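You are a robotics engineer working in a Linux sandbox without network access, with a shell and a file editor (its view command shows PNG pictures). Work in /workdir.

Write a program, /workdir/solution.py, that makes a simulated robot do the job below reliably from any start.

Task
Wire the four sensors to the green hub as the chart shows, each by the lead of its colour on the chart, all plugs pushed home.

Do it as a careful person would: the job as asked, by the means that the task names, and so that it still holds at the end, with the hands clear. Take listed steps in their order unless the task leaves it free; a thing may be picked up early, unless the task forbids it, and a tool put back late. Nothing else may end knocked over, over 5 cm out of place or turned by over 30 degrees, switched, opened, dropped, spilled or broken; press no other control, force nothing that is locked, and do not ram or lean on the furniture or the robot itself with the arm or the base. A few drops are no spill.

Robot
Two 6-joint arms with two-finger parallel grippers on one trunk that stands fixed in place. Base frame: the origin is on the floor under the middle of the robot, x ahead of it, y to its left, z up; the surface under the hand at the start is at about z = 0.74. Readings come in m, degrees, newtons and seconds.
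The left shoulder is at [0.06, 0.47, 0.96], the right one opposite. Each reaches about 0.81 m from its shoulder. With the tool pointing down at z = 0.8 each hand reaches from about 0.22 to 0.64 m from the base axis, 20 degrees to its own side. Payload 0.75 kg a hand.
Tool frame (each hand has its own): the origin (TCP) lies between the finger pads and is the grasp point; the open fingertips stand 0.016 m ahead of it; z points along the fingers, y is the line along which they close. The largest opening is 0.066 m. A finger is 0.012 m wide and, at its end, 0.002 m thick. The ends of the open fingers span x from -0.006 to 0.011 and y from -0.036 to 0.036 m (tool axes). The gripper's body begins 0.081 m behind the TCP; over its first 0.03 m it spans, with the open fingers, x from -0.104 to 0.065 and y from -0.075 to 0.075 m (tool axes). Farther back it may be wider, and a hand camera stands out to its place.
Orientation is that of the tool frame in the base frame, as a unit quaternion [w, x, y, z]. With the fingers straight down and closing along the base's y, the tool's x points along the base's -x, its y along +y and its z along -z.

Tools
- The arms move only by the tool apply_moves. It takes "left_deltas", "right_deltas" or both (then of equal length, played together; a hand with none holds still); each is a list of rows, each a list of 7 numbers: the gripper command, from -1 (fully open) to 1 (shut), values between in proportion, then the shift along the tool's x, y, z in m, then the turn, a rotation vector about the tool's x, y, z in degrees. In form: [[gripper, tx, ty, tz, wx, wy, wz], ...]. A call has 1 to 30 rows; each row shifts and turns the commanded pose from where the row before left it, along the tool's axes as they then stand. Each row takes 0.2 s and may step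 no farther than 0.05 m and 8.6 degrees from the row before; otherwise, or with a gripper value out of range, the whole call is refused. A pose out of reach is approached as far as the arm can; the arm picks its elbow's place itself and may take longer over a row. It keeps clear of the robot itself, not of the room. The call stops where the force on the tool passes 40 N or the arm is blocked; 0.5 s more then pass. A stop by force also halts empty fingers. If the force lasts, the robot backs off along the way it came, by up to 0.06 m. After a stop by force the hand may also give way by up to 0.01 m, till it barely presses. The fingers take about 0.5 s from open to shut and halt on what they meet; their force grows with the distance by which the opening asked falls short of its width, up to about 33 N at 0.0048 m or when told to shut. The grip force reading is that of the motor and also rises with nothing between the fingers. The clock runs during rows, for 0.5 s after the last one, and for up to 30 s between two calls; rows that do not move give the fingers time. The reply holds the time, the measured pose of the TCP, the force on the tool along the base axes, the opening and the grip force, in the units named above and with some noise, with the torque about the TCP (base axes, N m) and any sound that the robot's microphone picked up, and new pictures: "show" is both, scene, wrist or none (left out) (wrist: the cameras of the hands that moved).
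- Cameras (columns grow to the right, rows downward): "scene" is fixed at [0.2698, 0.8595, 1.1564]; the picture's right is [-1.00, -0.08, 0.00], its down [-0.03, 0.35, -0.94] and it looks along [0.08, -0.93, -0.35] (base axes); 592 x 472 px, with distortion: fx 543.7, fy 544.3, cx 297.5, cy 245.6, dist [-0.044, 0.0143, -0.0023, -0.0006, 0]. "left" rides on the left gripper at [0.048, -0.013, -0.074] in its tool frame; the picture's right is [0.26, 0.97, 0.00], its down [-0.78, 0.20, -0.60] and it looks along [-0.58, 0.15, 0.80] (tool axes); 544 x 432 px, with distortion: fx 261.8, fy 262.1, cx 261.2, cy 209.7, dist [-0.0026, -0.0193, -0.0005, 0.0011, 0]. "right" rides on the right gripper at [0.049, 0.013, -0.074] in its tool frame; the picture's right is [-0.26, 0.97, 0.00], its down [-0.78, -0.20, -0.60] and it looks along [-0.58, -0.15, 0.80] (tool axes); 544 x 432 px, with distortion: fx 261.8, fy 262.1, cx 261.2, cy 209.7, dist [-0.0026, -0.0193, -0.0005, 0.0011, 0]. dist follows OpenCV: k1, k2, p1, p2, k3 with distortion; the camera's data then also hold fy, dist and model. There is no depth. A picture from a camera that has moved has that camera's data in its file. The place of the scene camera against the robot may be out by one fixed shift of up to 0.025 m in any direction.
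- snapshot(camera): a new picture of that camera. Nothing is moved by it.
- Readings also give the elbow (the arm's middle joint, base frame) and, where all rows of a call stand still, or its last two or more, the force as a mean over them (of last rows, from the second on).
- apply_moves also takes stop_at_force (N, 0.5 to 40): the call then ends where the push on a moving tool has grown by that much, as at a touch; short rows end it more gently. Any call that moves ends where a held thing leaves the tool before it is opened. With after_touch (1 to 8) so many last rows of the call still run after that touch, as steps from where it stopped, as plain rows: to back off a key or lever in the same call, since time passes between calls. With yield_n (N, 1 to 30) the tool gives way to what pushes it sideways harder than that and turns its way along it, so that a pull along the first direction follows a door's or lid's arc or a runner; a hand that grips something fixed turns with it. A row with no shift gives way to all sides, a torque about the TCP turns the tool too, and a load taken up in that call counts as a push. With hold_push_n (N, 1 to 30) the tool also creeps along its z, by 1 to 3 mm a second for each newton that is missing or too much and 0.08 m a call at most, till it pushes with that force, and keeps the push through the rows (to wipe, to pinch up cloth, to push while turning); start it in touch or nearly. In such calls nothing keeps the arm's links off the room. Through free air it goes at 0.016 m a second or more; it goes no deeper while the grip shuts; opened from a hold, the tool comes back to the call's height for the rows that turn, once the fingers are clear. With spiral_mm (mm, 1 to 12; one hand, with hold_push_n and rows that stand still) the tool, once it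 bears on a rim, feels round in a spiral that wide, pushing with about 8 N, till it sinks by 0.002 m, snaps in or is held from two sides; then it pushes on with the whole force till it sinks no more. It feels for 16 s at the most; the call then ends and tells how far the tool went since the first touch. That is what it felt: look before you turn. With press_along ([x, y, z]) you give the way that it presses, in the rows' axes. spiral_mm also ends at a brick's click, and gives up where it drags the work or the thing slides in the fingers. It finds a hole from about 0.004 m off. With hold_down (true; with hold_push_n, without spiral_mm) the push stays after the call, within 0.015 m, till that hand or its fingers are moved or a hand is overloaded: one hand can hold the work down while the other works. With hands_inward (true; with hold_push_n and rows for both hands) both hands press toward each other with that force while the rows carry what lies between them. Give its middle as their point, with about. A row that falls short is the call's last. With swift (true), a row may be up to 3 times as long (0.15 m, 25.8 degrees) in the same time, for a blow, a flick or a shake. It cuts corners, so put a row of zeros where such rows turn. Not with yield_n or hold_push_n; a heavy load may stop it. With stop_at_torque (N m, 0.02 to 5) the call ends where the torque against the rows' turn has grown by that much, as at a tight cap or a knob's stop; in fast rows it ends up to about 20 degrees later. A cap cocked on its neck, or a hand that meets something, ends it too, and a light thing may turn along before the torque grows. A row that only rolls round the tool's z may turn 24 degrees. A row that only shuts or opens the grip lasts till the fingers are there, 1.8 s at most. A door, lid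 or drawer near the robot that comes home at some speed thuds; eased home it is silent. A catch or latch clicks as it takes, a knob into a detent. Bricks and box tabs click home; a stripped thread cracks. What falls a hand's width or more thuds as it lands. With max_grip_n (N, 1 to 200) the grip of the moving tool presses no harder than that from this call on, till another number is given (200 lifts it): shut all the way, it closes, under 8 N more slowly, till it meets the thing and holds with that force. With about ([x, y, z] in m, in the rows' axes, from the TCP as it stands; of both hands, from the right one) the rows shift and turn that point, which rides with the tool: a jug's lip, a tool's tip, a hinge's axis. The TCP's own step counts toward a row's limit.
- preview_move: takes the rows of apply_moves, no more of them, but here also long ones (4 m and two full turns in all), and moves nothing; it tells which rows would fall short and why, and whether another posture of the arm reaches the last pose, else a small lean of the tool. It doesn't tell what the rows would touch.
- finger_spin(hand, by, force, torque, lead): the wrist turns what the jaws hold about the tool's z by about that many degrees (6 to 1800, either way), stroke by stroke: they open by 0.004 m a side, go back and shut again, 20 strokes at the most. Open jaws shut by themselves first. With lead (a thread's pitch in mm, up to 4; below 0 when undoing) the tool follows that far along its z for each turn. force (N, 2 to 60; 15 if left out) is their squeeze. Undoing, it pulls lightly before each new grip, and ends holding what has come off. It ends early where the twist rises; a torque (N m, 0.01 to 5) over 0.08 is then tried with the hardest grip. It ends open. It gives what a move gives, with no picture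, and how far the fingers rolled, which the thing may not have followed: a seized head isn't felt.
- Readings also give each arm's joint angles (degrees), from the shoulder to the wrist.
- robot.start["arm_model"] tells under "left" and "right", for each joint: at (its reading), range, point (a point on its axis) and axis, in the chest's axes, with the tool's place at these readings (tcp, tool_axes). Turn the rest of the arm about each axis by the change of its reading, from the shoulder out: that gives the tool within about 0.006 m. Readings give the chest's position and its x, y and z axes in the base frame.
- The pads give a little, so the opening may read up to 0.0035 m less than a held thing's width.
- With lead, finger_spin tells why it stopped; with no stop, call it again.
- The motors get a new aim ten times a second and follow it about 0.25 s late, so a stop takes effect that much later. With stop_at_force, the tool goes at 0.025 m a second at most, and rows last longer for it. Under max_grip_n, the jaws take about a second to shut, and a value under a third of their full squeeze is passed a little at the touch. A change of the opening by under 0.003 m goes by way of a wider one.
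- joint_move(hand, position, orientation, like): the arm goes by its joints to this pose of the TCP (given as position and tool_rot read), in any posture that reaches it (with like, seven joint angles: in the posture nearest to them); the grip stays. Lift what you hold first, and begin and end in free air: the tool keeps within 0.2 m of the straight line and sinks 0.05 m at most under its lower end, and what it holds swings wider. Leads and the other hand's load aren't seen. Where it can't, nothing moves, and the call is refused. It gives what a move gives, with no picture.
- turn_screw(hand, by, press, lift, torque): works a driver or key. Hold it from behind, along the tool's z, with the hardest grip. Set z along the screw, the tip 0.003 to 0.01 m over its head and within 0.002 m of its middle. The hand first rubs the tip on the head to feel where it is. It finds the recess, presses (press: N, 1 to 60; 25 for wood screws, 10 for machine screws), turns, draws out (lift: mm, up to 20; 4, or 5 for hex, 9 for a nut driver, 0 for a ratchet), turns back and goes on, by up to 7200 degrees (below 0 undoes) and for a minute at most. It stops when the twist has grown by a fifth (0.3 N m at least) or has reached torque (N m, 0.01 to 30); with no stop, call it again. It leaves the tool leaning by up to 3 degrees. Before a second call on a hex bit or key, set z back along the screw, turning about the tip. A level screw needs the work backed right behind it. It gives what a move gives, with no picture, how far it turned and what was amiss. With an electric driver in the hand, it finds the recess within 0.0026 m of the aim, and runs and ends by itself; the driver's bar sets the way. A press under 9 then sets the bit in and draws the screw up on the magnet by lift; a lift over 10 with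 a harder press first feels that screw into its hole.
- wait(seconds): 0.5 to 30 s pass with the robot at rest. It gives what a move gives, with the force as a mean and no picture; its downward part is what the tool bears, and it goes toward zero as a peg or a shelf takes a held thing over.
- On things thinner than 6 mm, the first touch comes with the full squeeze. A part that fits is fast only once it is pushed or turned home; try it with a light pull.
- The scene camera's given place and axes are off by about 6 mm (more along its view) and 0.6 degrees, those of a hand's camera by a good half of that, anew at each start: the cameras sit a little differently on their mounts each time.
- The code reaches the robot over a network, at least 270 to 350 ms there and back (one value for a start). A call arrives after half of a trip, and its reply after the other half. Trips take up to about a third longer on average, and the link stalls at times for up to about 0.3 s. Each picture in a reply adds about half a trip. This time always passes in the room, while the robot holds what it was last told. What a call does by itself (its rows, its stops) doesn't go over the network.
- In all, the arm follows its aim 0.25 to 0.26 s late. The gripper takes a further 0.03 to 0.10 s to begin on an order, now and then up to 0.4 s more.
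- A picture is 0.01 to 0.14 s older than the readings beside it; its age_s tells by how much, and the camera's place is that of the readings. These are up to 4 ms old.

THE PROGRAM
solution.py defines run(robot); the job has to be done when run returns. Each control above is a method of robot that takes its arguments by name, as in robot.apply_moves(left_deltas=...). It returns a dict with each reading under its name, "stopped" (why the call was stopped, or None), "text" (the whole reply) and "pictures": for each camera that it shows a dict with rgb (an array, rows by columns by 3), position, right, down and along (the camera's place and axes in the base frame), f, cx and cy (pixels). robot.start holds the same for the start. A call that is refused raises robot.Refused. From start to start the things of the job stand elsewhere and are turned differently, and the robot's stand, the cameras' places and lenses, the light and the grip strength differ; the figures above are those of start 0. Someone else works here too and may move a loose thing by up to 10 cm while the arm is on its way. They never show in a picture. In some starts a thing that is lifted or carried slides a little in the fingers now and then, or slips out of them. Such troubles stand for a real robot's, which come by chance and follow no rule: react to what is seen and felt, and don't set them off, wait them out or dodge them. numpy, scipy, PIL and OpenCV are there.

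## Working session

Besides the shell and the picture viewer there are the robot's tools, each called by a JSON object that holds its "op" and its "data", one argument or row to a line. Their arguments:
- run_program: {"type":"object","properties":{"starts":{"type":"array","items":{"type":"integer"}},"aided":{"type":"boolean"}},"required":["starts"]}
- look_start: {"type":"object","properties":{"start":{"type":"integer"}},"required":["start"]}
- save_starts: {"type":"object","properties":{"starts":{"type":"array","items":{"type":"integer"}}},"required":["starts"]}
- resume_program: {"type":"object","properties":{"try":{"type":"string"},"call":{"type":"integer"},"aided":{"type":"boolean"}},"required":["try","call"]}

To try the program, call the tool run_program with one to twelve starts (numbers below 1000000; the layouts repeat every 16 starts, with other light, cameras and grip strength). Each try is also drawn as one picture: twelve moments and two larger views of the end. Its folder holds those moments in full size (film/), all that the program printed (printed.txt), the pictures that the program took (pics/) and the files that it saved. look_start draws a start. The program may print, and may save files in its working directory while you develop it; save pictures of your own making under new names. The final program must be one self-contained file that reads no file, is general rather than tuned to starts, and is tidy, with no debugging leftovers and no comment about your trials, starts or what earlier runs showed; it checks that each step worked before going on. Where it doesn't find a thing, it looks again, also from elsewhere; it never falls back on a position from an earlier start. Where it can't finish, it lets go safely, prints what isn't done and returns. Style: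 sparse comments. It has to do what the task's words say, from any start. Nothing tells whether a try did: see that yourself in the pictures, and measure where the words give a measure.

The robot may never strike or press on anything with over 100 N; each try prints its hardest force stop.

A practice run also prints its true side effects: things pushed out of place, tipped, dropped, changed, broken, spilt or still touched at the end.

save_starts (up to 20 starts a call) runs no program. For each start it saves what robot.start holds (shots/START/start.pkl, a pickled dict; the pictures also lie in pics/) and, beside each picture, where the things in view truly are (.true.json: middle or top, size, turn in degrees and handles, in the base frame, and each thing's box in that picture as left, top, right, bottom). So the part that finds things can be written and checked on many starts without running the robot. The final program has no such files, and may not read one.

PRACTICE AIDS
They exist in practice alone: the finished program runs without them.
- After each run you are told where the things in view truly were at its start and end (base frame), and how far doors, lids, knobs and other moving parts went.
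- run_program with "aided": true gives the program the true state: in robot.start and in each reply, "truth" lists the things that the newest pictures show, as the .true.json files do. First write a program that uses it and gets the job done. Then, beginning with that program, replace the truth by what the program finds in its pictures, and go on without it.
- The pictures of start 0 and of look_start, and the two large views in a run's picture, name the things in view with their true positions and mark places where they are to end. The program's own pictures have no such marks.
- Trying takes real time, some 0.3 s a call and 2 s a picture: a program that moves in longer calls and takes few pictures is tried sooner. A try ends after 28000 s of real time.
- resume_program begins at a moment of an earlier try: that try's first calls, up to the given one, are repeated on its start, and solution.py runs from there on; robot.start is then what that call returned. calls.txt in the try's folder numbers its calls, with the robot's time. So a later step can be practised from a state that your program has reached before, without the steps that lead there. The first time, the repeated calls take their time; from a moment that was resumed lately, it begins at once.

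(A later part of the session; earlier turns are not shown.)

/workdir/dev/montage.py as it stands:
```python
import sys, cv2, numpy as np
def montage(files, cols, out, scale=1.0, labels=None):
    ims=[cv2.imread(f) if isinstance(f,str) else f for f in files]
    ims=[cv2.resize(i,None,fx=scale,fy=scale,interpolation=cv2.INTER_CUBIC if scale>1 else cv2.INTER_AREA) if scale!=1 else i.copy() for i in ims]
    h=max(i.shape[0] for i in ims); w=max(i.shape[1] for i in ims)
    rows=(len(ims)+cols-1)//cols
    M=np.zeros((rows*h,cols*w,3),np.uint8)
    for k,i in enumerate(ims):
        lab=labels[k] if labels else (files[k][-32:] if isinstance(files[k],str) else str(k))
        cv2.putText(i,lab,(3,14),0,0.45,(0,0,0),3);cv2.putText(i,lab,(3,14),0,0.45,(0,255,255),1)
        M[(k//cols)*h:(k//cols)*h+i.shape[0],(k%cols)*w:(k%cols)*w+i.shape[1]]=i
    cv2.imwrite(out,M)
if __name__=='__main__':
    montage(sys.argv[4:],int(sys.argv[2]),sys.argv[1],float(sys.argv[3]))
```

View /workdir/out/a.png

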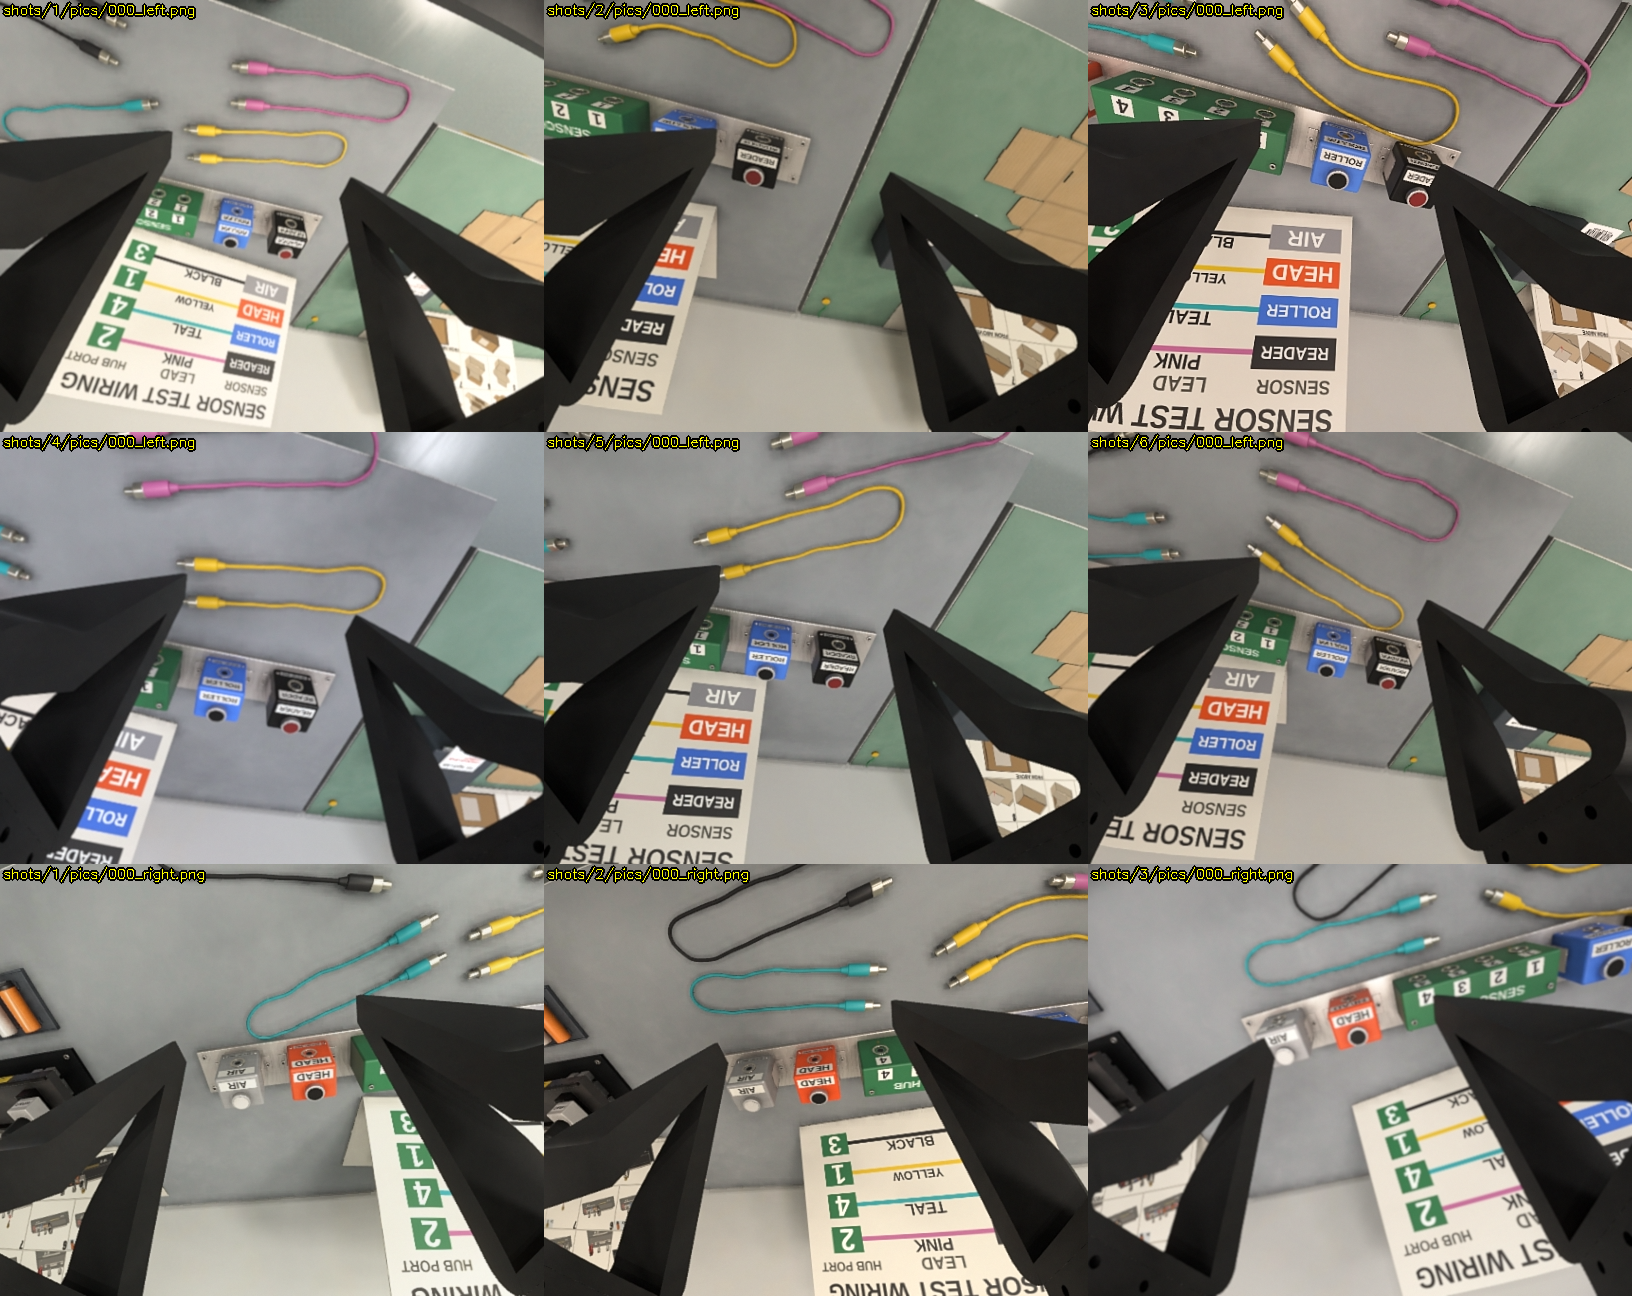

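```bash
cd /workdir; cat > dev/base.py <<'E'
import numpy as np, cv2, pickle, time, os
from scipy.spatial.transform import Rotation as Rot

def quat_mat(q):
    return Rot.from_quat([q[1], q[2], q[3], q[0]]).as_matrix()

def down(yaw, pitch=0.0):
    """tool down, -x of tool heading yaw; pitch>0 tips the fingers forward"""
    R0 = np.array([[-1., 0, 0], [0, 1, 0], [0, 0, -1]])
    return Rot.from_euler('z', yaw, degrees=True).as_matrix() @ Rot.from_euler('y', -pitch, degrees=True).as_matrix() @ R0

class Arm:
    def __init__(s, robot, side):
        s.robot, s.side, s.g = robot, side, -1.0
        s.take(robot.start)
        s.cp, s.cR = s.p.copy(), s.R.copy()
    def take(s, r):
        s.r = r
        s.p = np.array(r[s.side + '_position']); s.R = quat_mat(r[s.side + '_tool_rot'])
        s.F = np.array(r[s.side + '_wrist_force']); s.w = r[s.side + '_grip_width']
        s.q = np.array(r[s.side + '_joint angles'])
    def rows(s, p, R, step=0.04, ang=8.0, n=None):
        rv = Rot.from_matrix(s.cR.T @ R).as_rotvec()
        n = n or max(1, int(np.ceil(max(np.linalg.norm(p - s.cp) / step, np.degrees(np.linalg.norm(rv)) / ang))))
        out = []
        for i in range(n):
            Ri = s.cR @ Rot.from_rotvec(rv * i / n).as_matrix()
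            out.append([s.g, *(Ri.T @ (p - s.cp) / n), *np.degrees(rv / n)])
        return [[float(v) for v in r] for r in out]
    def go(s, p, R=None, g=None, hold=0, step=0.04, n=None, **kw):
        p = np.array(p, float); R = s.cR if R is None else R
        if g is not None: s.g = g
        rows = s.rows(p, R, step, n=n) + [[s.g, 0, 0, 0, 0, 0, 0]] * hold
        while rows:
            last = len(rows) <= 30
            k = dict(kw)
            if not last: k.pop('show', None)
            r = s.robot.apply_moves(**{s.side + '_deltas': rows[:30]}, **k)
            rows = rows[30:]
        s.take(r); s.cp, s.cR = p, R
        e = Rot.from_matrix(s.R @ R.T).as_rotvec(degrees=True)
        print(f"t={r['time']:.1f} {s.side} cmd {np.round(p,4)} err {np.round((s.p-p)*1000,1)} rot {np.round(e,1)} F {s.F} w {s.w} gf {r[s.side+'_grasp_force']} stop {r['stopped']} q {s.q}")
        return r
E
cat > /tmp/main.py <<'E'
def run(robot):
    print(os.getcwd(), os.listdir('.'), dir(robot))
    L, Rr = Arm(robot, 'left'), Arm(robot, 'right')
    log = []
    def keep(r): log.append(r); return r
    for i in range(3):
        r = L.go(L.cp)
    print(r['text']); print(r.keys())
    Rr.go([0.33, -0.32, 1.02], down(0))
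    for p, yaw, pitch in [([0.35,0.08,0.95],0,-30), ([0.35,0.08,1.0],0,0), ([0.42,0.0,0.88],-6,0), ([0.47,0.0,0.80],-6,0), ([0.47,0.0,0.80],-6,25), ([0.48,0.16,0.80],-6,0),([0.48,0.16,0.80],-6,25),([0.48,-0.16,0.80],-6,0),
                          ([0.384,0.107,0.83],-74,0),([0.384,0.107,0.78],-74,0),([0.384,0.107,0.775],-74,0)]:
        keep(L.go(p, down(yaw, pitch), hold=2, show='both'))
    print(log[-1]['truth'])
    print(robot.preview_move(left_deltas=[[-1,0,0,-0.05,0,0,0]]))
    pickle.dump(log, open('log.pkl', 'wb'))
E
cat dev/base.py /tmp/main.py > solution.py
```

```text
(no output)
```

{"op": "run_program", "data": {
  "starts": [0],
  "aided": true
}}

```text
start 0: the program ran to its end; ended at 31 s after 16 calls; force stops 0; side effects: none; picture: runs/002_start0/film.png
truly, at the start (base frame, m): pink lead middle [0.291, 0.34, 0.743]; pink plug middle [0.3, 0.204, 0.748], turned -167.0 degrees; pink plug middle [0.346, 0.216, 0.748], turned 26.0 degrees; teal lead middle [0.475, -0.114, 0.743]; teal plug middle [0.409, -0.006, 0.748], turned -143.0 degrees; teal plug middle [0.447, 0.023, 0.748], turned 38.0 degrees; yellow lead middle [0.375, 0.243, 0.743]; yellow plug middle [0.384, 0.107, 0.748], turned 16.0 degrees; yellow plug middle [0.43, 0.118, 0.748], turned 15.0 degrees; black lead middle [0.263, -0.176, 0.742]; black plug middle [0.305, -0.046, 0.747], turned -28.0 degrees; black plug middle [0.347, -0.069, 0.747], turned -28.0 degrees; trial cell middle [0.399, -0.454, 0.756], turned -90.0 degrees; wiring chart middle [0.748, -0.023, 0.873], turned -96.0 degrees
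truly, at the end (base frame, m): pink lead middle [0.291, 0.34, 0.743]; pink plug middle [0.3, 0.204, 0.748], turned -167.0 degrees; pink plug middle [0.346, 0.216, 0.748], turned 26.0 degrees; teal lead middle [0.475, -0.114, 0.743]; teal plug middle [0.409, -0.006, 0.748], turned -143.0 degrees; teal plug middle [0.447, 0.023, 0.748], turned 38.0 degrees; yellow lead middle [0.375, 0.243, 0.743]; yellow plug middle [0.384, 0.107, 0.748], turned 16.0 degrees; yellow plug middle [0.43, 0.118, 0.748], turned 15.0 degrees; black lead middle [0.263, -0.176, 0.742]; black plug middle [0.305, -0.046, 0.747], turned -28.0 degrees; black plug middle [0.347, -0.069, 0.747], turned -28.0 degrees; trial cell middle [0.399, -0.454, 0.756], turned -90.0 degrees; trial cell middle [0.399, -0.496, 0.756], turned -90.0 degrees; sliding gripper head middle [0.555, -0.468, 0.828], slid to 0.0 (shut 0.0, open 0.149); round lot divider middle [0.399, -0.538, 0.756], turned -90.0 degrees
truly, parts that move: sliding gripper head slides from 0 (shut) to 149 (open) mm: 0 at the start, 0 to 0 on the way, 0 at the end
me': 'pink lead', 'centre': [0.291, 0.34, 0.743], 'corners': [[0.254, 0.421, 0.742], [0.294, 0.231, 0.748], [0.339, 0.242, 0.748], [0.29, 0.432, 0.742]], 'top_z': 0.748}, {'name': 'pink plug', 'centre': [0.3, 0.204, 0.748], 'size': [0.015, 0.015, 0.057], 'yaw': -167.0, 'tilt': 90, 'foot_top_z': [0.74, 0.755]}, {'name': 'pink plug', 'centre': [0.346, 0.216, 0.748], 'size': [0.015, 0.015, 0.057], 'yaw': 26.0, 'tilt': 90, 'foot_top_z': [0.74, 0.755]}, {'name': 'teal lead', 'centre': [0.475, -0.114, 0.743], 'corners': [[0.426, -0.028, 0.748], [0.477, -0.207, 0.742], [0.508, -0.201, 0.742], [0.464, 0.001, 0.748]], 'top_z': 0.748}, {'name': 'teal plug', 'centre': [0.409, -0.006, 0.748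], 'size': [0.015, 0.015, 0.057], 'yaw': -143.0, 'tilt': 90, 'foot_top_z': [0.74, 0.755]}, {'name': 'teal plug', 'centre': [0.447, 0.023, 0.748], 'size': [0.015, 0.015, 0.057], 'yaw': 38.0, 'tilt': 90, 'foot_top_z': [0.74, 0.755]}, {'name': 'yellow lead', 'centre': [0.375, 0.243, 0.743], 'corners': [[0.336, 0.325, 0.742], [0.377, 0.133, 0.748], [0.424, 0.145, 0.748], [0.372, 0.332, 0.742]], 'top_z': 0.748}, {'name': 'yellow plug', 'centre': [0.384, 0.107, 0.748], 'size': [0.015, 0.015, 0.057], 'yaw': 16.0, 'tilt': 90, 'foot_top_z': [0.74, 0.755]}, {'name': 'yellow plug', 'centre': [0.43, 0.118, 0.748], 'size': [0.015, 0.015, 0.057], 'yaw': 15.0, 'tilt': 90, 'foot_top_z': [0.74, 0.755]}, {'name': 'black lead', 'centre': [0.263, -0.176, 0.742], 'corners': [[0.203, -0.246, 0.733], [0.238, -0.261, 0.741], [0.334, -0.093, 0.747], [0.292, -0.07, 0.747]], 'top_z': 0.747}, {'name': 'black plug', 'centre': [0.305, -0.046, 0.747], 'size': [0.015, 0.015, 0.057], 'yaw': -28.0, 'tilt': 90, 'foot_top_z': [0.739, 0.756]}, {'name': 'black plug', 'centre': [0.347, -0.069, 0.747], 'size': [0.015, 0.015, 0.057], 'yaw': -28.0, 'tilt': 90, 'foot_top_z': [0.739, 0.756]}, {'name': 'trial cell', 'centre': [0.399, -0.454, 0.756], 'size': [0.021, 0.021, 0.07], 'yaw': -90.0, 'tilt': 90, 'foot_top_z': [0.745, 0.766]}, {'name': 'trial cell', 'centre': [0.399, -0.496, 0.756], 'size': [0.021, 0.021, 0.07], 'yaw': -90.0, 'tilt': 90, 'foot_top_z': [0.745, 0.766]}, {'name': 'sliding gripper head', 'centre': [0.555, -0.468, 0.828], 'handles': [[0.532, -0.466, 0.862]], 'moves': 'slides', 'axis': [0.0, -1.0, 0.0], 'now': 0.0, 'shut_open': [0.0, 0.149]}, {'name': 'round lot divider', 'centre': [0.399, -0.538, 0.756], 'size': [0.021, 0.021, 0.07], 'yaw': -90.0, 'tilt': 90, 'foot_top_z': [0.745, 0.766]}], 'pictures':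 {}}
```

```bash
cd /workdir; ls -R runs/002_start0 | head -70; cut -c1-420 runs/002_start0/printed.txt | head -60; cat runs/002_start0/calls.txt | cut -c1-200
```

```text
runs/002_start0:
calls.txt
film
film.png
log.pkl
pics
printed.txt
solution.py

runs/002_start0/film:
00_0s.png
01_7s.png
02_10s.png
03_12s.png
04_13s.png
05_16s.png
06_20s.png
07_23s.png
08_26s.png
09_28s.png
10_30s.png
11_31s.png

runs/002_start0/pics:
000_left.json
000_left.png
000_right.json
000_right.png
000_scene.json
000_scene.png
005_left.json
005_left.png
005_scene.json
005_scene.png
006_left.json
006_left.png
006_scene.json
006_scene.png
007_left.json
007_left.png
007_scene.json
007_scene.png
008_left.json
008_left.png
008_scene.json
008_scene.png
009_left.json
009_left.png
009_scene.json
009_scene.png
010_left.json
010_left.png
010_scene.json
010_scene.png
011_left.json
011_left.png
011_scene.json
011_scene.png
012_left.json
012_left.png
012_scene.json
012_scene.png
013_left.json
013_left.png
013_scene.json
013_scene.png
014_left.json
014_left.png
014_scene.json
014_scene.png
/workdir/runs/002_start0 ['.link', 'solution.py', 'printed.txt', 'pics'] ['Refused', '__class__', '__delattr__', '__dict__', '__dir__', '__doc__', '__eq__', '__firstlineno__', '__format__', '__ge__', '__getattr__', '__getattribute__', '__getstate__', '__gt__', '__hash__', '__init__', '__init_subclass__', '__le__', '__lt__', '__module__', '__ne__', '__new__', '__reduce__', '__reduce_ex__', '__repr__', '__setattr__', '
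t=0.9 left cmd [0.2958 0.1957 1.1111] err [-0.1 -0.1 -0.1] rot [-0.   0.  -0.1] F [ 3.6 -4.5  4. ] w 0.0661 gf 0.1 stop None q [ 49.3   1.7   0.   78.2   0.  100.8  49.2]
t=1.9 left cmd [0.2958 0.1957 1.1111] err [-0.1  0.  -0.2] rot [-0.   0.  -0.1] F [ 3.1 -4.   4.2] w 0.0661 gf 0.0 stop None q [ 49.3   1.7   0.   78.2   0.  100.8  49.2]
t=2.8 left cmd [0.2958 0.1957 1.1111] err [-0.1  0.  -0.3] rot [0. 0. 0.] F [ 2.1 -3.6  3.3] w 0.0661 gf 0.0 stop None q [ 49.3   1.7   0.   78.2   0.  100.7  49.2]
time: 2.8
left_position: [0.2957, 0.1957, 1.1108]
left_tool_rot: [-0.003, 0.0, 1.0, 0.004]
left_wrist_force: [2.1, -3.6, 3.3]
left_mean force: [2.14, -3.73, 3.61]
left_ft_torque: [0.17, 0.04, 0.01]
left_grip_width: 0.0661
left_grasp_force: 0.0
left_joint angles: [49.3, 1.7, 0.0, 78.2, 0.0, 100.7, 49.2]
left_elbow: [0.1051, 0.4177, 1.2551]
right_position: [0.3428, -0.0853, 0.9803]
right_tool_rot: [-0.003, 0.0, 1.0, -0.005]
right_wrist_force: [0.1, -0.2, 0.6]
right_mean force: [0.55, 0.31, 0.9]
right_ft_torque: [-0.12, 0.13, -0.01]
right_grip_width: 0.0659
right_grasp_force: 0.0
right_joint angles: [53.7, 25.1, 0.0, 70.0, -0.1, 85.6, 53.6]
right_elbow: [0.1684, -0.3234, 1.2069]
left joints allow a turn about the tool's z of: [220.0, -120.0]
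chest position: [0.0, -0.0, 0.9599]
chest axes: [[1.0, 0.0, 0.0], [0.0, 1.0, 0.0], [0.0, 0.0, 1.0]]
dict_keys(['stopped', 'text', 'time', 'left_position', 'left_tool_rot', 'left_wrist_force', 'left_mean force', 'left_ft_torque', 'left_grip_width', 'left_grasp_force', 'left_joint angles', 'left_elbow', 'right_position', 'right_tool_rot', 'right_wrist_force', 'right_mean force', 'right_ft_torque', 'right_grip_width', 'right_grasp_force', 'right_joint angles', 'right_elbow', "left joints allow a turn about the tool's 
t=4.8 right cmd [ 0.33 -0.32  1.02] err [ 1.1  4.5 -5.1] rot [0.2 0.5 0. ] F [11.4  6.1  2.2] w 0.0659 gf 0.1 stop None q [ 29.4  -8.    0.  107.7   0.4  80.6  29.3]
t=7.3 left cmd [0.35 0.08 0.95] err [-0.2  0.1 -0.2] rot [ 0.1 -0.5 -0.4] F [-16.6  16.1  -3.9] w 0.0661 gf 0.2 stop None q [ 45.2  44.    0.   48.1  21.4 108.7  48. ]
t=9.5 left cmd [0.35 0.08 1.  ] err [  2.4  -1.4 -13.2] rot [ 1.3  1.1 -0.3] F [ 13.9 -16.3   4.4] w 0.0661 gf 0.1 stop None q [53.2 28.2  0.  63.6  0.2 89.8 52.8]
t=12.1 left cmd [0.42 0.   0.88] err [-3.  -2.6 -0.3] rot [0.5 0.1 0.2] F [-3.9  5.4  1.2] w 0.0661 gf 0.1 stop None q [ 53.   66.2   0.   13.7  -0.2 100.6  47.2]
t=13.4 left cmd [0.47 0.   0.8 ] err [-49.7  -1.3  72.9] rot [0.5 0.1 0.2] F [-5.4  6.6  2.7] w 0.0661 gf 0.0 stop None q [52.7 66.6  0.  14.2 -0.2 99.8 46.8]
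t=15.7 left cmd [0.47 0.   0.8 ] err [-45.5   4.4  51.4] rot [ 2.   1.1 -0. ] F [ 13.  -20.9  -3. ] w 0.0661 gf 0.2 stop None q [ 58.5  46.    0.   61.7 -22.7  60.7  61.2]
t=18.1 left cmd [0.48 0.16 0.8 ] err [-44.   -0.8  57.2] rot [0.6 0.9 0.2] F [ 11.7 -11.3  -3.9] w 0.0661 gf 0.1 stop None q [39.5 33.8  0.  79.7  0.2 67.6 33.6]
t=20.4 left cmd [0.48 0.16 0.8 ] err [-45.1   3.6  58.8] rot [1.1 1.2 0.2] F [ 11.9 -11.4  -4. ] w 0.0661 gf 0.1 stop None q [ 45.6  23.5   0.  100.9 -24.7  40.2  56.5]
t=22.8 left cmd [ 0.48 -0.16  0.8 ] err [-43.1 138.4  68.8] rot [ -0.7 -10.5   0.2] F [-7.3 11.2  1.2] w 0.0661 gf 0.1 stop None q [55.2 66.2  0.  16.3 -8.2 90.9 48.7]
t=26.2 left cmd [0.384 0.107 0.83 ] err [-49.9 133.6  43.9] rot [-0.5 -9.8  0.1] F [  8.  -10.4  -2.3] w 0.0661 gf 0.1 stop None q [ 43.5   6.2   0.  120.9  -9.   45.7 -24.6]
t=28.1 left cmd [0.384 0.107 0.78 ] err [-38.1 129.8  54.5] rot [ -1.8 -11.   -0.1] F [ 1.2 -1.6  6.6] w 0.0661 gf 0.1 stop None q [ 42.5  12.3   0.  122.2 -10.2  36.7 -23.9]
t=29.8 left cmd [0.384 0.107 0.775] err [-37.3 130.7  55.4] rot [ -1.8 -11.   -0.1] F [ 1.5 -2.6  5. ] w 0.0661 gf 0.0 stop None q [ 42.3  12.8   0.  122.3 -10.4  36.  -23.9]
[{'name': 'pink lead', 'centre': [0.291, 0.34, 0.743], 'corners': [[0.254, 0.421, 0.742], [0.294, 0.231, 0.748], [0.339, 0.242, 0.748], [0.29, 0.432, 0.742]], 'top_z': 0.748}, {'name': 'pink plug', 'centre': [0.3, 0.204, 0.748], 'size': [0.015, 0.015, 0.057], 'yaw': -167.0, 'tilt': 90, 'foot_top_z': [0.74, 0.755]}, {'name': 'pink plug', 'centre': [0.346, 0.216, 0.748], 'size': [0.015, 0.015, 0.057], 'yaw': 26.0, 'til
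{'stopped': None, 'text': 'every row is in reach', 'every row is in reach': '', 'truth': [{'name': 'pink lead', 'centre': [0.291, 0.34, 0.743], 'corners': [[0.254, 0.421, 0.742], [0.294, 0.231, 0.748], [0.339, 0.242, 0.748], [0.29, 0.432, 0.742]], 'top_z': 0.748}, {'name': 'pink plug', 'centre': [0.3, 0.204, 0.748], 'size': [0.015, 0.015, 0.057], 'yaw': -167.0, 'tilt': 90, 'foot_top_z': [0.74, 0.755]}, {'name': 'pink
1 0.9 s apply_moves
2 1.9 s apply_moves
3 2.8 s apply_moves
4 4.8 s apply_moves
5 7.3 s apply_moves
6 9.5 s apply_moves
7 12.1 s apply_moves
8 13.4 s apply_moves
9 15.7 s apply_moves
10 18.1 s apply_moves
11 20.4 s apply_moves
12 22.8 s apply_moves
13 26.2 s apply_moves
14 28.1 s apply_moves
15 29.8 s apply_moves
16 30.4 s preview_move
```

```bash
cd /workdir; python3 dev/montage.py out/a.png 3 1 runs/002_start0/pics/0{05,07,09,10,11,13}_left.png runs/002_start0/pics/0{09,11,13}_scene.png; python3 -c "
import pickle
l=pickle.load(open('runs/002_start0/log.pkl','rb'))
for i in (3,7): print(l[i]['text'][:700]);print(l[i]['text'][-500:])"
```

```text
time: 13.4
left_position: [0.4203, -0.0013, 0.8729]
left_tool_rot: [-0.001, 0.051, 0.999, 0.004]
left_wrist_force: [-5.4, 6.6, 2.7]
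left_ft_torque: [0.27, 0.3, 0.03]
left_grip_width: 0.0661
left_grasp_force: 0.0
left_joint angles: [52.7, 66.6, 0.0, 14.2, -0.2, 99.8, 46.8]
left_elbow: [0.2402, 0.2313, 1.0257]
left hand out of reach, approached as far as the arm can: row 1 (row 1: joint 2 at its end (1 is at the shoulder); short by 0.022 m and 0.0 degrees)
right_position: [0.3293, -0.3178, 1.0141]
right_tool_rot: [-0.006, 0.002, 1.0, 0.002]
right_wrist_force: [7.7, 4.7, 0.0]
right_ft_torque: [0.02, -0.2, -0.01]
right_grip_width: 0.0659
right_grasp_force: 0.1
right_joint angles: [29.2, -8.3, 0.
rt by 0.022 m and 0.0 degrees)
right_position: [0.3293, -0.3178, 1.0141]
right_tool_rot: [-0.006, 0.002, 1.0, 0.002]
right_wrist_force: [7.7, 4.7, 0.0]
right_ft_torque: [0.02, -0.2, -0.01]
right_grip_width: 0.0659
right_grasp_force: 0.1
right_joint angles: [29.2, -8.3, 0.0, 108.2, 0.5, 80.7, 29.2]
right_elbow: [0.0746, -0.4651, 1.265]
left joints allow a turn about the tool's z of: [220.0, -120.0]
chest position: [0.0, -0.0, 0.9599]
chest axes: [[1.0, 0.0, 0.0], [0.0, 1.0, 0.0], [0.0, 0.0, 1.0]]
time: 22.8
left_position: [0.4369, -0.0216, 0.8688]
left_tool_rot: [0.092, 0.05, 0.995, -0.001]
left_wrist_force: [-7.3, 11.2, 1.2]
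left_ft_torque: [-0.19, -0.23, 0.02]
left_grip_width: 0.0661
left_grasp_force: 0.1
left_joint angles: [55.2, 66.2, 0.0, 16.3, -8.2, 90.9, 48.7]
left_elbow: [0.2292, 0.2254, 1.0284]
left hand out of reach, approached as far as the arm can: row 5 (row 5: the arm is stretched; short by 0.016 m and 1.0 degrees)
right_position: [0.3289, -0.3182, 1.0146]
right_tool_rot: [-0.006, 0.002, 1.0, 0.002]
right_wrist_force: [4.8, 2.9, -1.7]
right_ft_torque: [0.03, -0.16, -0.03]
right_grip_width: 0.0659
right_grasp_force: 0.1
right_joint angles: [29.1, -8.5, 0.0, 108.3, 0.5, 8
by 0.016 m and 1.0 degrees)
right_position: [0.3289, -0.3182, 1.0146]
right_tool_rot: [-0.006, 0.002, 1.0, 0.002]
right_wrist_force: [4.8, 2.9, -1.7]
right_ft_torque: [0.03, -0.16, -0.03]
right_grip_width: 0.0659
right_grasp_force: 0.1
right_joint angles: [29.1, -8.5, 0.0, 108.3, 0.5, 80.7, 29.1]
right_elbow: [0.0725, -0.4617, 1.2635]
left joints allow a turn about the tool's z of: [220.0, -120.0]
chest position: [0.0, -0.0, 0.9599]
chest axes: [[1.0, 0.0, 0.0], [0.0, 1.0, 0.0], [0.0, 0.0, 1.0]]
```

View /workdir/out/a.png

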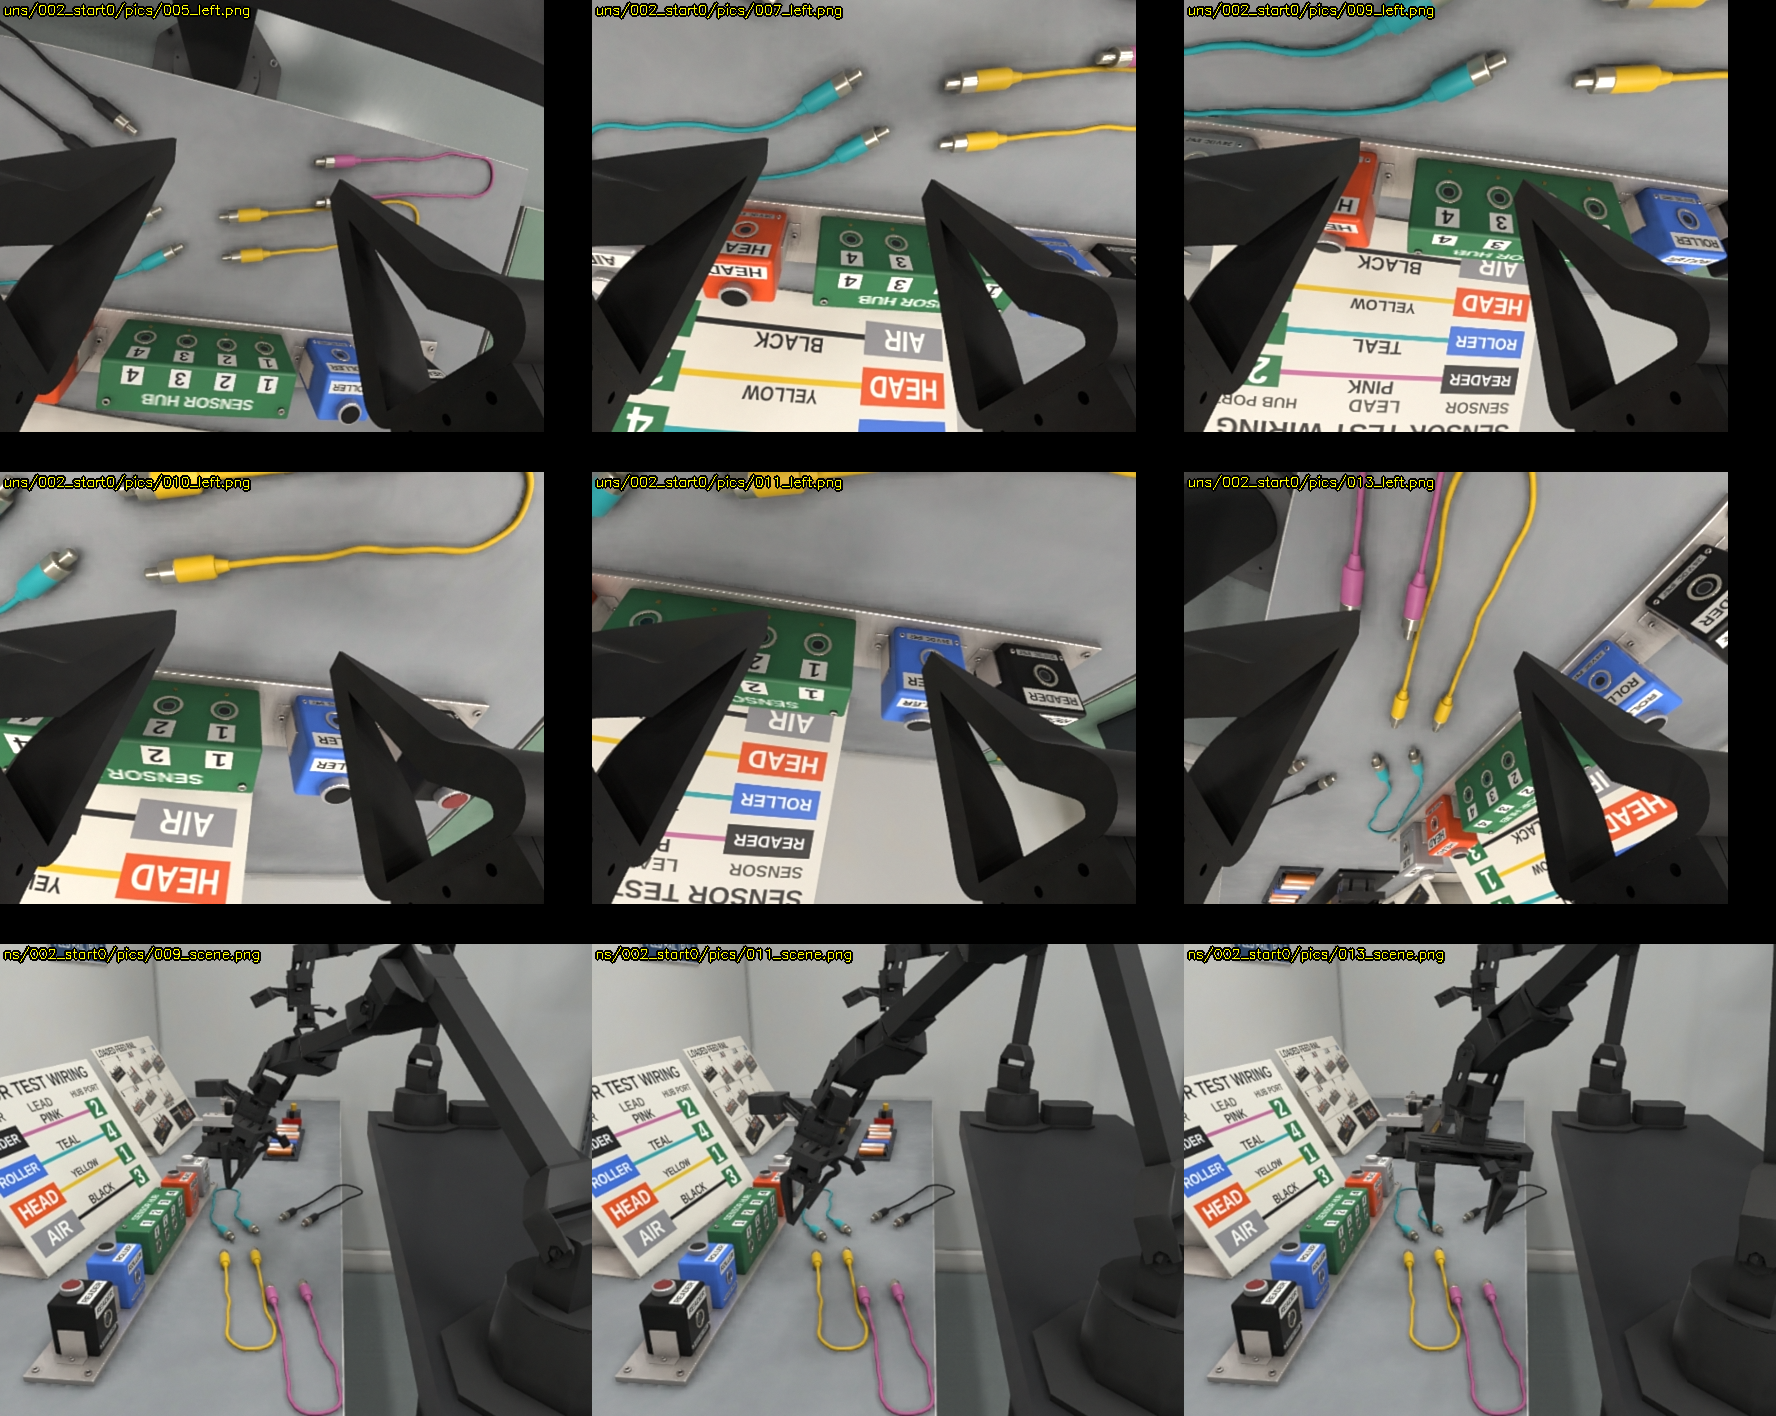

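```bash
cd /workdir; cat > dev/kin.py <<'E'
class Kin:
    """Six-joint chain from the arm model."""
    def __init__(s, start, side):
        m = start['arm_model'][side]
        s.idx = [i for i, a in enumerate(m['axis']) if np.linalg.norm(a) > 0.5]
        C, c = np.array(start['chest axes']).T, np.array(start['chest position'])
        s.at = np.array(m['at'])[s.idx]
        s.lo, s.hi = np.array(m['range'])[s.idx].T
        s.axis = np.array(m['axis'])[s.idx] @ C.T
        s.axis /= np.linalg.norm(s.axis, axis=1)[:, None]
        s.point = np.array(m['point'])[s.idx] @ C.T + c
        s.tcp = C @ m['tcp'] + c
        s.R0 = Rot.from_matrix(C @ np.array(m['tool_axes']).T).as_matrix()
    def fk(s, q):
        turns = Rot.from_rotvec(s.axis * np.radians(q - s.at)[:, None]).as_matrix()
        R, t, ax, pt = np.eye(3), np.zeros(3), [], []
        for a, o, T in zip(s.axis, s.point, turns):
            ax.append(R @ a); pt.append(R @ o + t)
            t = t + R @ (o - T @ o); R = R @ T
        p, ax, pt = R @ s.tcp + t, np.array(ax), np.array(pt)
        return p, R @ s.R0, np.vstack([np.cross(ax, p - pt).T, ax.T]), pt
    def ik(s, p, R, q):
        q = np.array(q, float)
        for _ in range(40):
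            pc, Rc, J, _ = s.fk(q)
            e = np.r_[p - pc, Rot.from_matrix(R @ Rc.T).as_rotvec()]
            if np.abs(e).max() < 2e-5: return q
            d = np.degrees(np.linalg.solve(J.T @ J + 1e-5 * np.eye(6), J.T @ e))
            q = np.clip(q + d * min(1, 25 / np.abs(d).max()), s.lo, s.hi)
        return None
E
cat > /tmp/r.py <<'E'
exec(open('dev/base.py').read()); exec(open('dev/kin.py').read())
st=pickle.load(open('shots/0/start.pkl','rb'))
K=Kin(st,'left')
for r in pickle.load(open('runs/002_start0/log.pkl','rb')):
    p,R,J,pt=K.fk(np.array(r['left_joint angles'])[K.idx]); print(np.round((p-r['left_position'])*1e3,1), np.round(Rot.from_matrix(R@quat_mat(r['left_tool_rot']).T).as_rotvec(degrees=True),2))
def ymin(x,z,R):
    last=None;q=K.at
    for y in np.arange(0.3,-0.4,-0.01):
        q=K.ik(np.array([x,y,z]),R,q)
        if q is None or q[1]>64 or q[2]<20: break
        last=(round(y,2),np.round(q))
    return last
for x in (0.48,0.52,0.56):
  for pitch in (0,20,30,40):
    print('x',x,'pitch',pitch,[ (roll,(ymin(x,0.78,Rot.from_euler('x',-roll,degrees=True).as_matrix()@down(0,pitch)) or [None])[0]) for roll in (0,15,30,45)])
for x in (0.3,0.4,0.48):
  for pitch in (0,20,30,40):
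    print('grasp x',x,'pitch',pitch,[(yaw,(ymin(x,0.748,down(yaw,pitch)) or [None])[0]) for yaw in (-120,-90,-45,0,45,90,120)])
E
python3 /tmp/r.py
```

```text
[-0.   0.3 -0.2] [ 0.08 -0.    0.01]
[-0.2 -0.2  0.3] [-0.11 -0.07 -0.  ]
[ 0.   0.1 -0.4] [0.04 0.   0.13]
[-0.3 -0.  -0.3] [0.12 0.07 0.03]
[-0.3  0.1  0. ] [-0.02 -0.03 -0.01]
[-0.   0.2 -0.5] [-0.07  0.03  0.08]
[0.5 0.1 0.2] [-0.04 -0.12  0.07]
[-0.3 -0.1  0.4] [-0.03  0.   -0.1 ]
[ 0.3 -0.1  0.1] [-0.05 -0.09 -0.02]
[-0.3  0.2 -0.5] [ 0.06  0.08 -0.  ]
[ 0.2 -0.1  0.4] [ 0.04 -0.03 -0.03]
x 0.48 pitch 0 [(0, np.float64(0.06)), (15, np.float64(0.01)), (30, np.float64(-0.03)), (45, np.float64(-0.05))]
x 0.48 pitch 20 [(0, np.float64(-0.0)), (15, np.float64(-0.04)), (30, np.float64(-0.08)), (45, np.float64(-0.1))]
x 0.48 pitch 30 [(0, np.float64(-0.01)), (15, np.float64(-0.06)), (30, np.float64(0.11)), (45, np.float64(-0.04))]
x 0.48 pitch 40 [(0, np.float64(-0.02)), (15, None), (30, np.float64(-0.09)), (45, np.float64(0.15))]
x 0.52 pitch 0 [(0, np.float64(0.11)), (15, np.float64(0.06)), (30, np.float64(0.02)), (45, np.float64(-0.01))]
x 0.52 pitch 20 [(0, np.float64(0.04)), (15, np.float64(-0.01)), (30, np.float64(-0.05)), (45, np.float64(-0.07))]
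x 0.52 pitch 30 [(0, np.float64(0.02)), (15, np.float64(-0.03)), (30, np.float64(-0.06)), (45, np.float64(-0.08))]
x 0.52 pitch 40 [(0, np.float64(-0.0)), (15, np.float64(-0.03)), (30, np.float64(-0.06)), (45, np.float64(0.11))]
x 0.56 pitch 0 [(0, np.float64(0.16)), (15, np.float64(0.11)), (30, np.float64(0.07)), (45, np.float64(0.06))]
x 0.56 pitch 20 [(0, np.float64(0.08)), (15, np.float64(0.03)), (30, np.float64(-0.01)), (45, np.float64(-0.03))]
x 0.56 pitch 30 [(0, np.float64(0.05)), (15, np.float64(0.01)), (30, np.float64(-0.03)), (45, np.float64(-0.04))]
x 0.56 pitch 40 [(0, np.float64(0.03)), (15, np.float64(-0.0)), (30, np.float64(0.19)), (45, np.float64(0.07))]
grasp x 0.3 pitch 0 [(-120, np.float64(-0.06)), (-90, np.float64(-0.06)), (-45, np.float64(-0.05)), (0, np.float64(-0.06)), (45, np.float64(-0.06)), (90, np.float64(-0.06)), (120, np.float64(0.13))]
grasp x 0.3 pitch 20 [(-120, np.float64(-0.09)), (-90, np.float64(-0.12)), (-45, np.float64(-0.12)), (0, np.float64(-0.08)), (45, np.float64(-0.02)), (90, np.float64(0.02)), (120, np.float64(0.16))]
grasp x 0.3 pitch 30 [(-120, np.float64(-0.1)), (-90, np.float64(-0.14)), (-45, np.float64(-0.14)), (0, np.float64(-0.08)), (45, np.float64(-0.0)), (90, np.float64(0.06)), (120, np.float64(0.17))]
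grasp x 0.3 pitch 40 [(-120, np.float64(-0.11)), (-90, np.float64(-0.16)), (-45, np.float64(-0.16)), (0, None), (45, np.float64(0.02)), (90, np.float64(0.09)), (120, np.float64(0.17))]
grasp x 0.4 pitch 0 [(-120, np.float64(-0.0)), (-90, np.float64(-0.0)), (-45, np.float64(-0.0)), (0, np.float64(-0.0)), (45, np.float64(-0.0)), (90, np.float64(-0.0)), (120, np.float64(-0.0))]
grasp x 0.4 pitch 20 [(-120, np.float64(-0.02)), (-90, np.float64(-0.06)), (-45, np.float64(-0.07)), (0, np.float64(-0.03)), (45, np.float64(0.02)), (90, np.float64(0.08)), (120, np.float64(0.09))]
grasp x 0.4 pitch 30 [(-120, np.float64(-0.03)), (-90, np.float64(-0.08)), (-45, np.float64(-0.1)), (0, np.float64(-0.04)), (45, np.float64(0.04)), (90, np.float64(0.11)), (120, np.float64(0.14))]
grasp x 0.4 pitch 40 [(-120, np.float64(-0.03)), (-90, np.float64(-0.1)), (-45, np.float64(0.17)), (0, np.float64(-0.05)), (45, np.float64(0.06)), (90, np.float64(0.15)), (120, np.float64(0.19))]
grasp x 0.48 pitch 0 [(-120, np.float64(0.07)), (-90, np.float64(0.07)), (-45, np.float64(0.07)), (0, np.float64(0.07)), (45, np.float64(0.07)), (90, np.float64(0.07)), (120, np.float64(0.07))]
grasp x 0.48 pitch 20 [(-120, np.float64(0.06)), (-90, np.float64(0.01)), (-45, np.float64(-0.02)), (0, np.float64(0.02)), (45, np.float64(0.08)), (90, np.float64(0.15)), (120, np.float64(0.18))]
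grasp x 0.48 pitch 30 [(-120, np.float64(0.06)), (-90, np.float64(-0.01)), (-45, np.float64(-0.05)), (0, np.float64(-0.0)), (45, np.float64(0.09)), (90, np.float64(0.19)), (120, np.float64(0.24))]
grasp x 0.48 pitch 40 [(-120, np.float64(0.08)), (-90, np.float64(-0.03)), (-45, np.float64(-0.07)), (0, np.float64(-0.01)), (45, np.float64(0.11)), (90, np.float64(0.23)), (120, np.float64(0.3))]
```

```bash
cd /workdir; cat > /tmp/main.py <<'E'
def pose(yaw, pitch, roll=0):
    return Rot.from_euler('z', yaw, degrees=True).as_matrix() @ Rot.from_euler('x', -roll, degrees=True).as_matrix() @ down(0, pitch)
def run(robot):
    L, Rr = Arm(robot, 'left'), Arm(robot, 'right')
    log = []
    def keep(r): log.append(r); return r
    Rr.go([0.33, -0.32, 1.02], down(0))
    for p, yaw, pitch, roll in [([0.40,0.03,0.90],-20,10,0), ([0.44,0.03,0.82],-6,30,10), ([0.48,0.03,0.80],-6,30,15), ([0.49,-0.02,0.795],-6,30,20), ([0.47,0.02,0.79],-25,35,0),
                          ([0.49,0.12,0.80],-6,30,0),([0.50,0.19,0.79],-6,30,0),([0.52,0.19,0.87],-6,0,0),([0.52,0.07,0.87],-6,0,15),([0.44,0.2,0.85],-40,20,0)]:
        keep(L.go(p, pose(yaw, pitch, roll), hold=2, show='wrist'))
    L.go([0.33, 0.32, 1.0], down(0))
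    for p, yaw, pitch, roll in [([0.40,-0.05,0.90],10,10,0), ([0.44,-0.05,0.82],-6,30,-10), ([0.47,-0.03,0.80],-6,30,-15), 
                          ([0.47,-0.13,0.80],-6,30,0),([0.46,-0.20,0.79],-6,30,0),([0.49,-0.19,0.87],-6,0,0),([0.50,-0.09,0.87],-6,0,-15),([0.42,-0.2,0.85],30,20,0)]:
        keep(Rr.go(p, pose(yaw, pitch, roll), hold=2, show='wrist'))
    Rr.go([0.33, -0.32, 1.02], down(0))
    for p in ([0.43,0.118,0.86],[0.43,0.118,0.80],[0.43,0.118,0.775]):
        keep(L.go(p, pose(-77, 30), g=0.0, hold=3, show='both'))
    pickle.dump(log, open('log.pkl', 'wb'))
E
cat dev/base.py /tmp/main.py > solution.py
```

```text
(no output)
```

{"op": "run_program", "data": {
  "starts": [0],
  "aided": true
}}

```text
start 0: the program ran to its end; ended at 52 s after 24 calls; force stops 0; side effects: none; picture: runs/003_start0/film.png
truly, at the start (base frame, m): pink lead middle [0.291, 0.34, 0.743]; pink plug middle [0.3, 0.204, 0.748], turned -167.0 degrees; pink plug middle [0.346, 0.216, 0.748], turned 26.0 degrees; teal lead middle [0.475, -0.114, 0.743]; teal plug middle [0.409, -0.006, 0.748], turned -143.0 degrees; teal plug middle [0.447, 0.023, 0.748], turned 38.0 degrees; yellow lead middle [0.375, 0.243, 0.743]; yellow plug middle [0.384, 0.107, 0.748], turned 16.0 degrees; yellow plug middle [0.43, 0.118, 0.748], turned 15.0 degrees; black lead middle [0.263, -0.176, 0.742]; black plug middle [0.305, -0.046, 0.747], turned -28.0 degrees; black plug middle [0.347, -0.069, 0.747], turned -28.0 degrees; trial cell middle [0.399, -0.454, 0.756], turned -90.0 degrees; wiring chart middle [0.748, -0.023, 0.873], turned -96.0 degrees
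truly, at the end (base frame, m): pink lead middle [0.291, 0.34, 0.743]; pink plug middle [0.3, 0.204, 0.748], turned -167.0 degrees; pink plug middle [0.346, 0.216, 0.748], turned 26.0 degrees; teal lead middle [0.474, -0.111, 0.743]; teal plug middle [0.409, -0.006, 0.748], turned -151.0 degrees; teal plug middle [0.443, 0.029, 0.748], turned 36.0 degrees; yellow lead middle [0.375, 0.243, 0.743]; yellow plug middle [0.384, 0.107, 0.748], turned 16.0 degrees; yellow plug middle [0.43, 0.118, 0.748], turned 15.0 degrees; black lead middle [0.263, -0.176, 0.742]; black plug middle [0.305, -0.046, 0.747], turned -28.0 degrees; black plug middle [0.347, -0.069, 0.747], turned -28.0 degrees; trial cell middle [0.399, -0.454, 0.756], turned -90.0 degrees; trial cell middle [0.399, -0.496, 0.756], turned -90.0 degrees; sliding gripper head middle [0.555, -0.468, 0.828], slid to 0.0 (shut 0.0, open 0.149); wiring chart middle [0.748, -0.023, 0.873], turned -96.0 degrees
truly, parts that move: sliding gripper head slides from 0 (shut) to 149 (open) mm: 0 at the start, 0 to 0 on the way, 0 at the end
0.07 0.87] err [ 1.1 -0.8  2.4] rot [0.3 0.1 0.1] F [-21.9  17.1  -0.7] w 0.0661 gf 0.1 stop None q [36.9 56.9  0.  34.7 12.9 81.1 29.7]
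t=22.5 left cmd [0.44 0.2  0.85] err [ -2.7   0.8 -11.4] rot [ 0.6  1.5 -0.1] F [12.2 -8.5 -4.6] w 0.0661 gf 0.0 stop None q [ 34.6  21.9   0.  106.9   3.9  33.1  -8.4]
t=24.8 left cmd [0.33 0.32 1.  ] err [ 1.1  0.6 -6.4] rot [ 0.1  1.1 -0.6] F [-0.5 -2.1 -7.8] w 0.0661 gf 0.1 stop None q [ 28.5  -7.    0.  110.9   0.5  77.3  27.7]
t=27.6 right cmd [ 0.4  -0.05  0.9 ] err [-0.2 -3.2  5.2] rot [ 0.4 -0.1  0.1] F [-11.2 -17.3  -3. ] w 0.0659 gf 0.0 stop None q [53.3 34.6  0.  69.2 -7.1 68.6 45.3]
t=29.7 right cmd [ 0.44 -0.05  0.82] err [3.2 1.7 9.6] rot [ 0.8 -0.4 -0.2] F [3.4 3.1 5.5] w 0.0659 gf 0.0 stop None q [ 55.1  38.5   0.   83.4 -35.2  39.2  88.1]
t=31.4 right cmd [ 0.47 -0.03  0.8 ] err [-0.7 -0.4  5.5] rot [-0.2  0.  -0.3] F [-11.2 -13.1   4.6] w 0.0659 gf 0.1 stop None q [ 53.1  44.8   0.   77.1 -33.7  34.9  87.4]
t=33.4 right cmd [ 0.47 -0.13  0.8 ] err [ -3.6   4.5 -14.2] rot [-0.5  0.9  0.2] F [11.2 11.8 -8.5] w 0.0659 gf 0.0 stop None q [ 49.   40.4   0.   88.8 -38.5  40.3  82.3]
t=35.1 right cmd [ 0.46 -0.2   0.79] err [ -3.9   3.4 -13.9] rot [-0.7  0.9  0.2] F [10.  11.  -8.5] w 0.0659 gf 0.1 stop None q [ 43.6  33.7   0.  105.  -47.5  30.7  88.5]
t=37.2 right cmd [ 0.49 -0.19  0.87] err [-2.6  5.5  3.4] rot [ 0.3 -0.  -0.1] F [-17.4 -10.9  -1.9] w 0.0659 gf 0.0 stop None q [33.6 36.8  0.  70.9  0.4 72.1 39.5]
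t=39.2 right cmd [ 0.5  -0.09  0.87] err [-2.2 -0.7  4.9] rot [0.1 0.1 0.1] F [-17.6 -12.8   0. ] w 0.0659 gf 0.0 stop None q [37.1 43.8  0.  59.3 12.1 67.1 39.2]
t=41.7 right cmd [ 0.42 -0.2   0.85] err [-0.5 -1.4 -8.4] rot [-0.4  1.3 -0.5] F [12.2  9.1 -4.9] w 0.0659 gf 0.0 stop None q [ 37.9  19.3   0.  110.7  -4.7  31.6  12. ]
t=43.9 right cmd [ 0.33 -0.32  1.02] err [ 0.2  3.5 -7.9] rot [-0.2  1.1  0.5] F [ 0.4  1.  -8.1] w 0.0659 gf 0.0 stop None q [ 29.4  -7.7   0.  108.    0.4  80.8  28.8]
t=47.4 left cmd [0.43  0.118 0.86 ] err [-1.2  1.3  2. ] rot [-0.  -0.2  0.1] F [-11.1   7.5   2.4] w 0.0327 gf 0.1 stop None q [ 36.2  25.3   0.   99.4  33.3  36.3 -64.8]
t=49.5 left cmd [0.43  0.118 0.8  ] err [ 1.9 -2.   5.1] rot [-0.5 -0.5 -0.1] F [ 2.5 -2.9  5.1] w 0.0327 gf 0.2 stop None q [ 36.2  32.6   0.  100.1  41.6  29.8 -74.6]
t=51.4 left cmd [0.43  0.118 0.775] err [ 1.2 -1.2  3.9] rot [-0.2 -0.1  0. ] F [-6.6  4.7  4.9] w 0.0327 gf 0.1 stop None q [ 36.2  36.    0.  100.2  45.2  27.6 -78.5]
```

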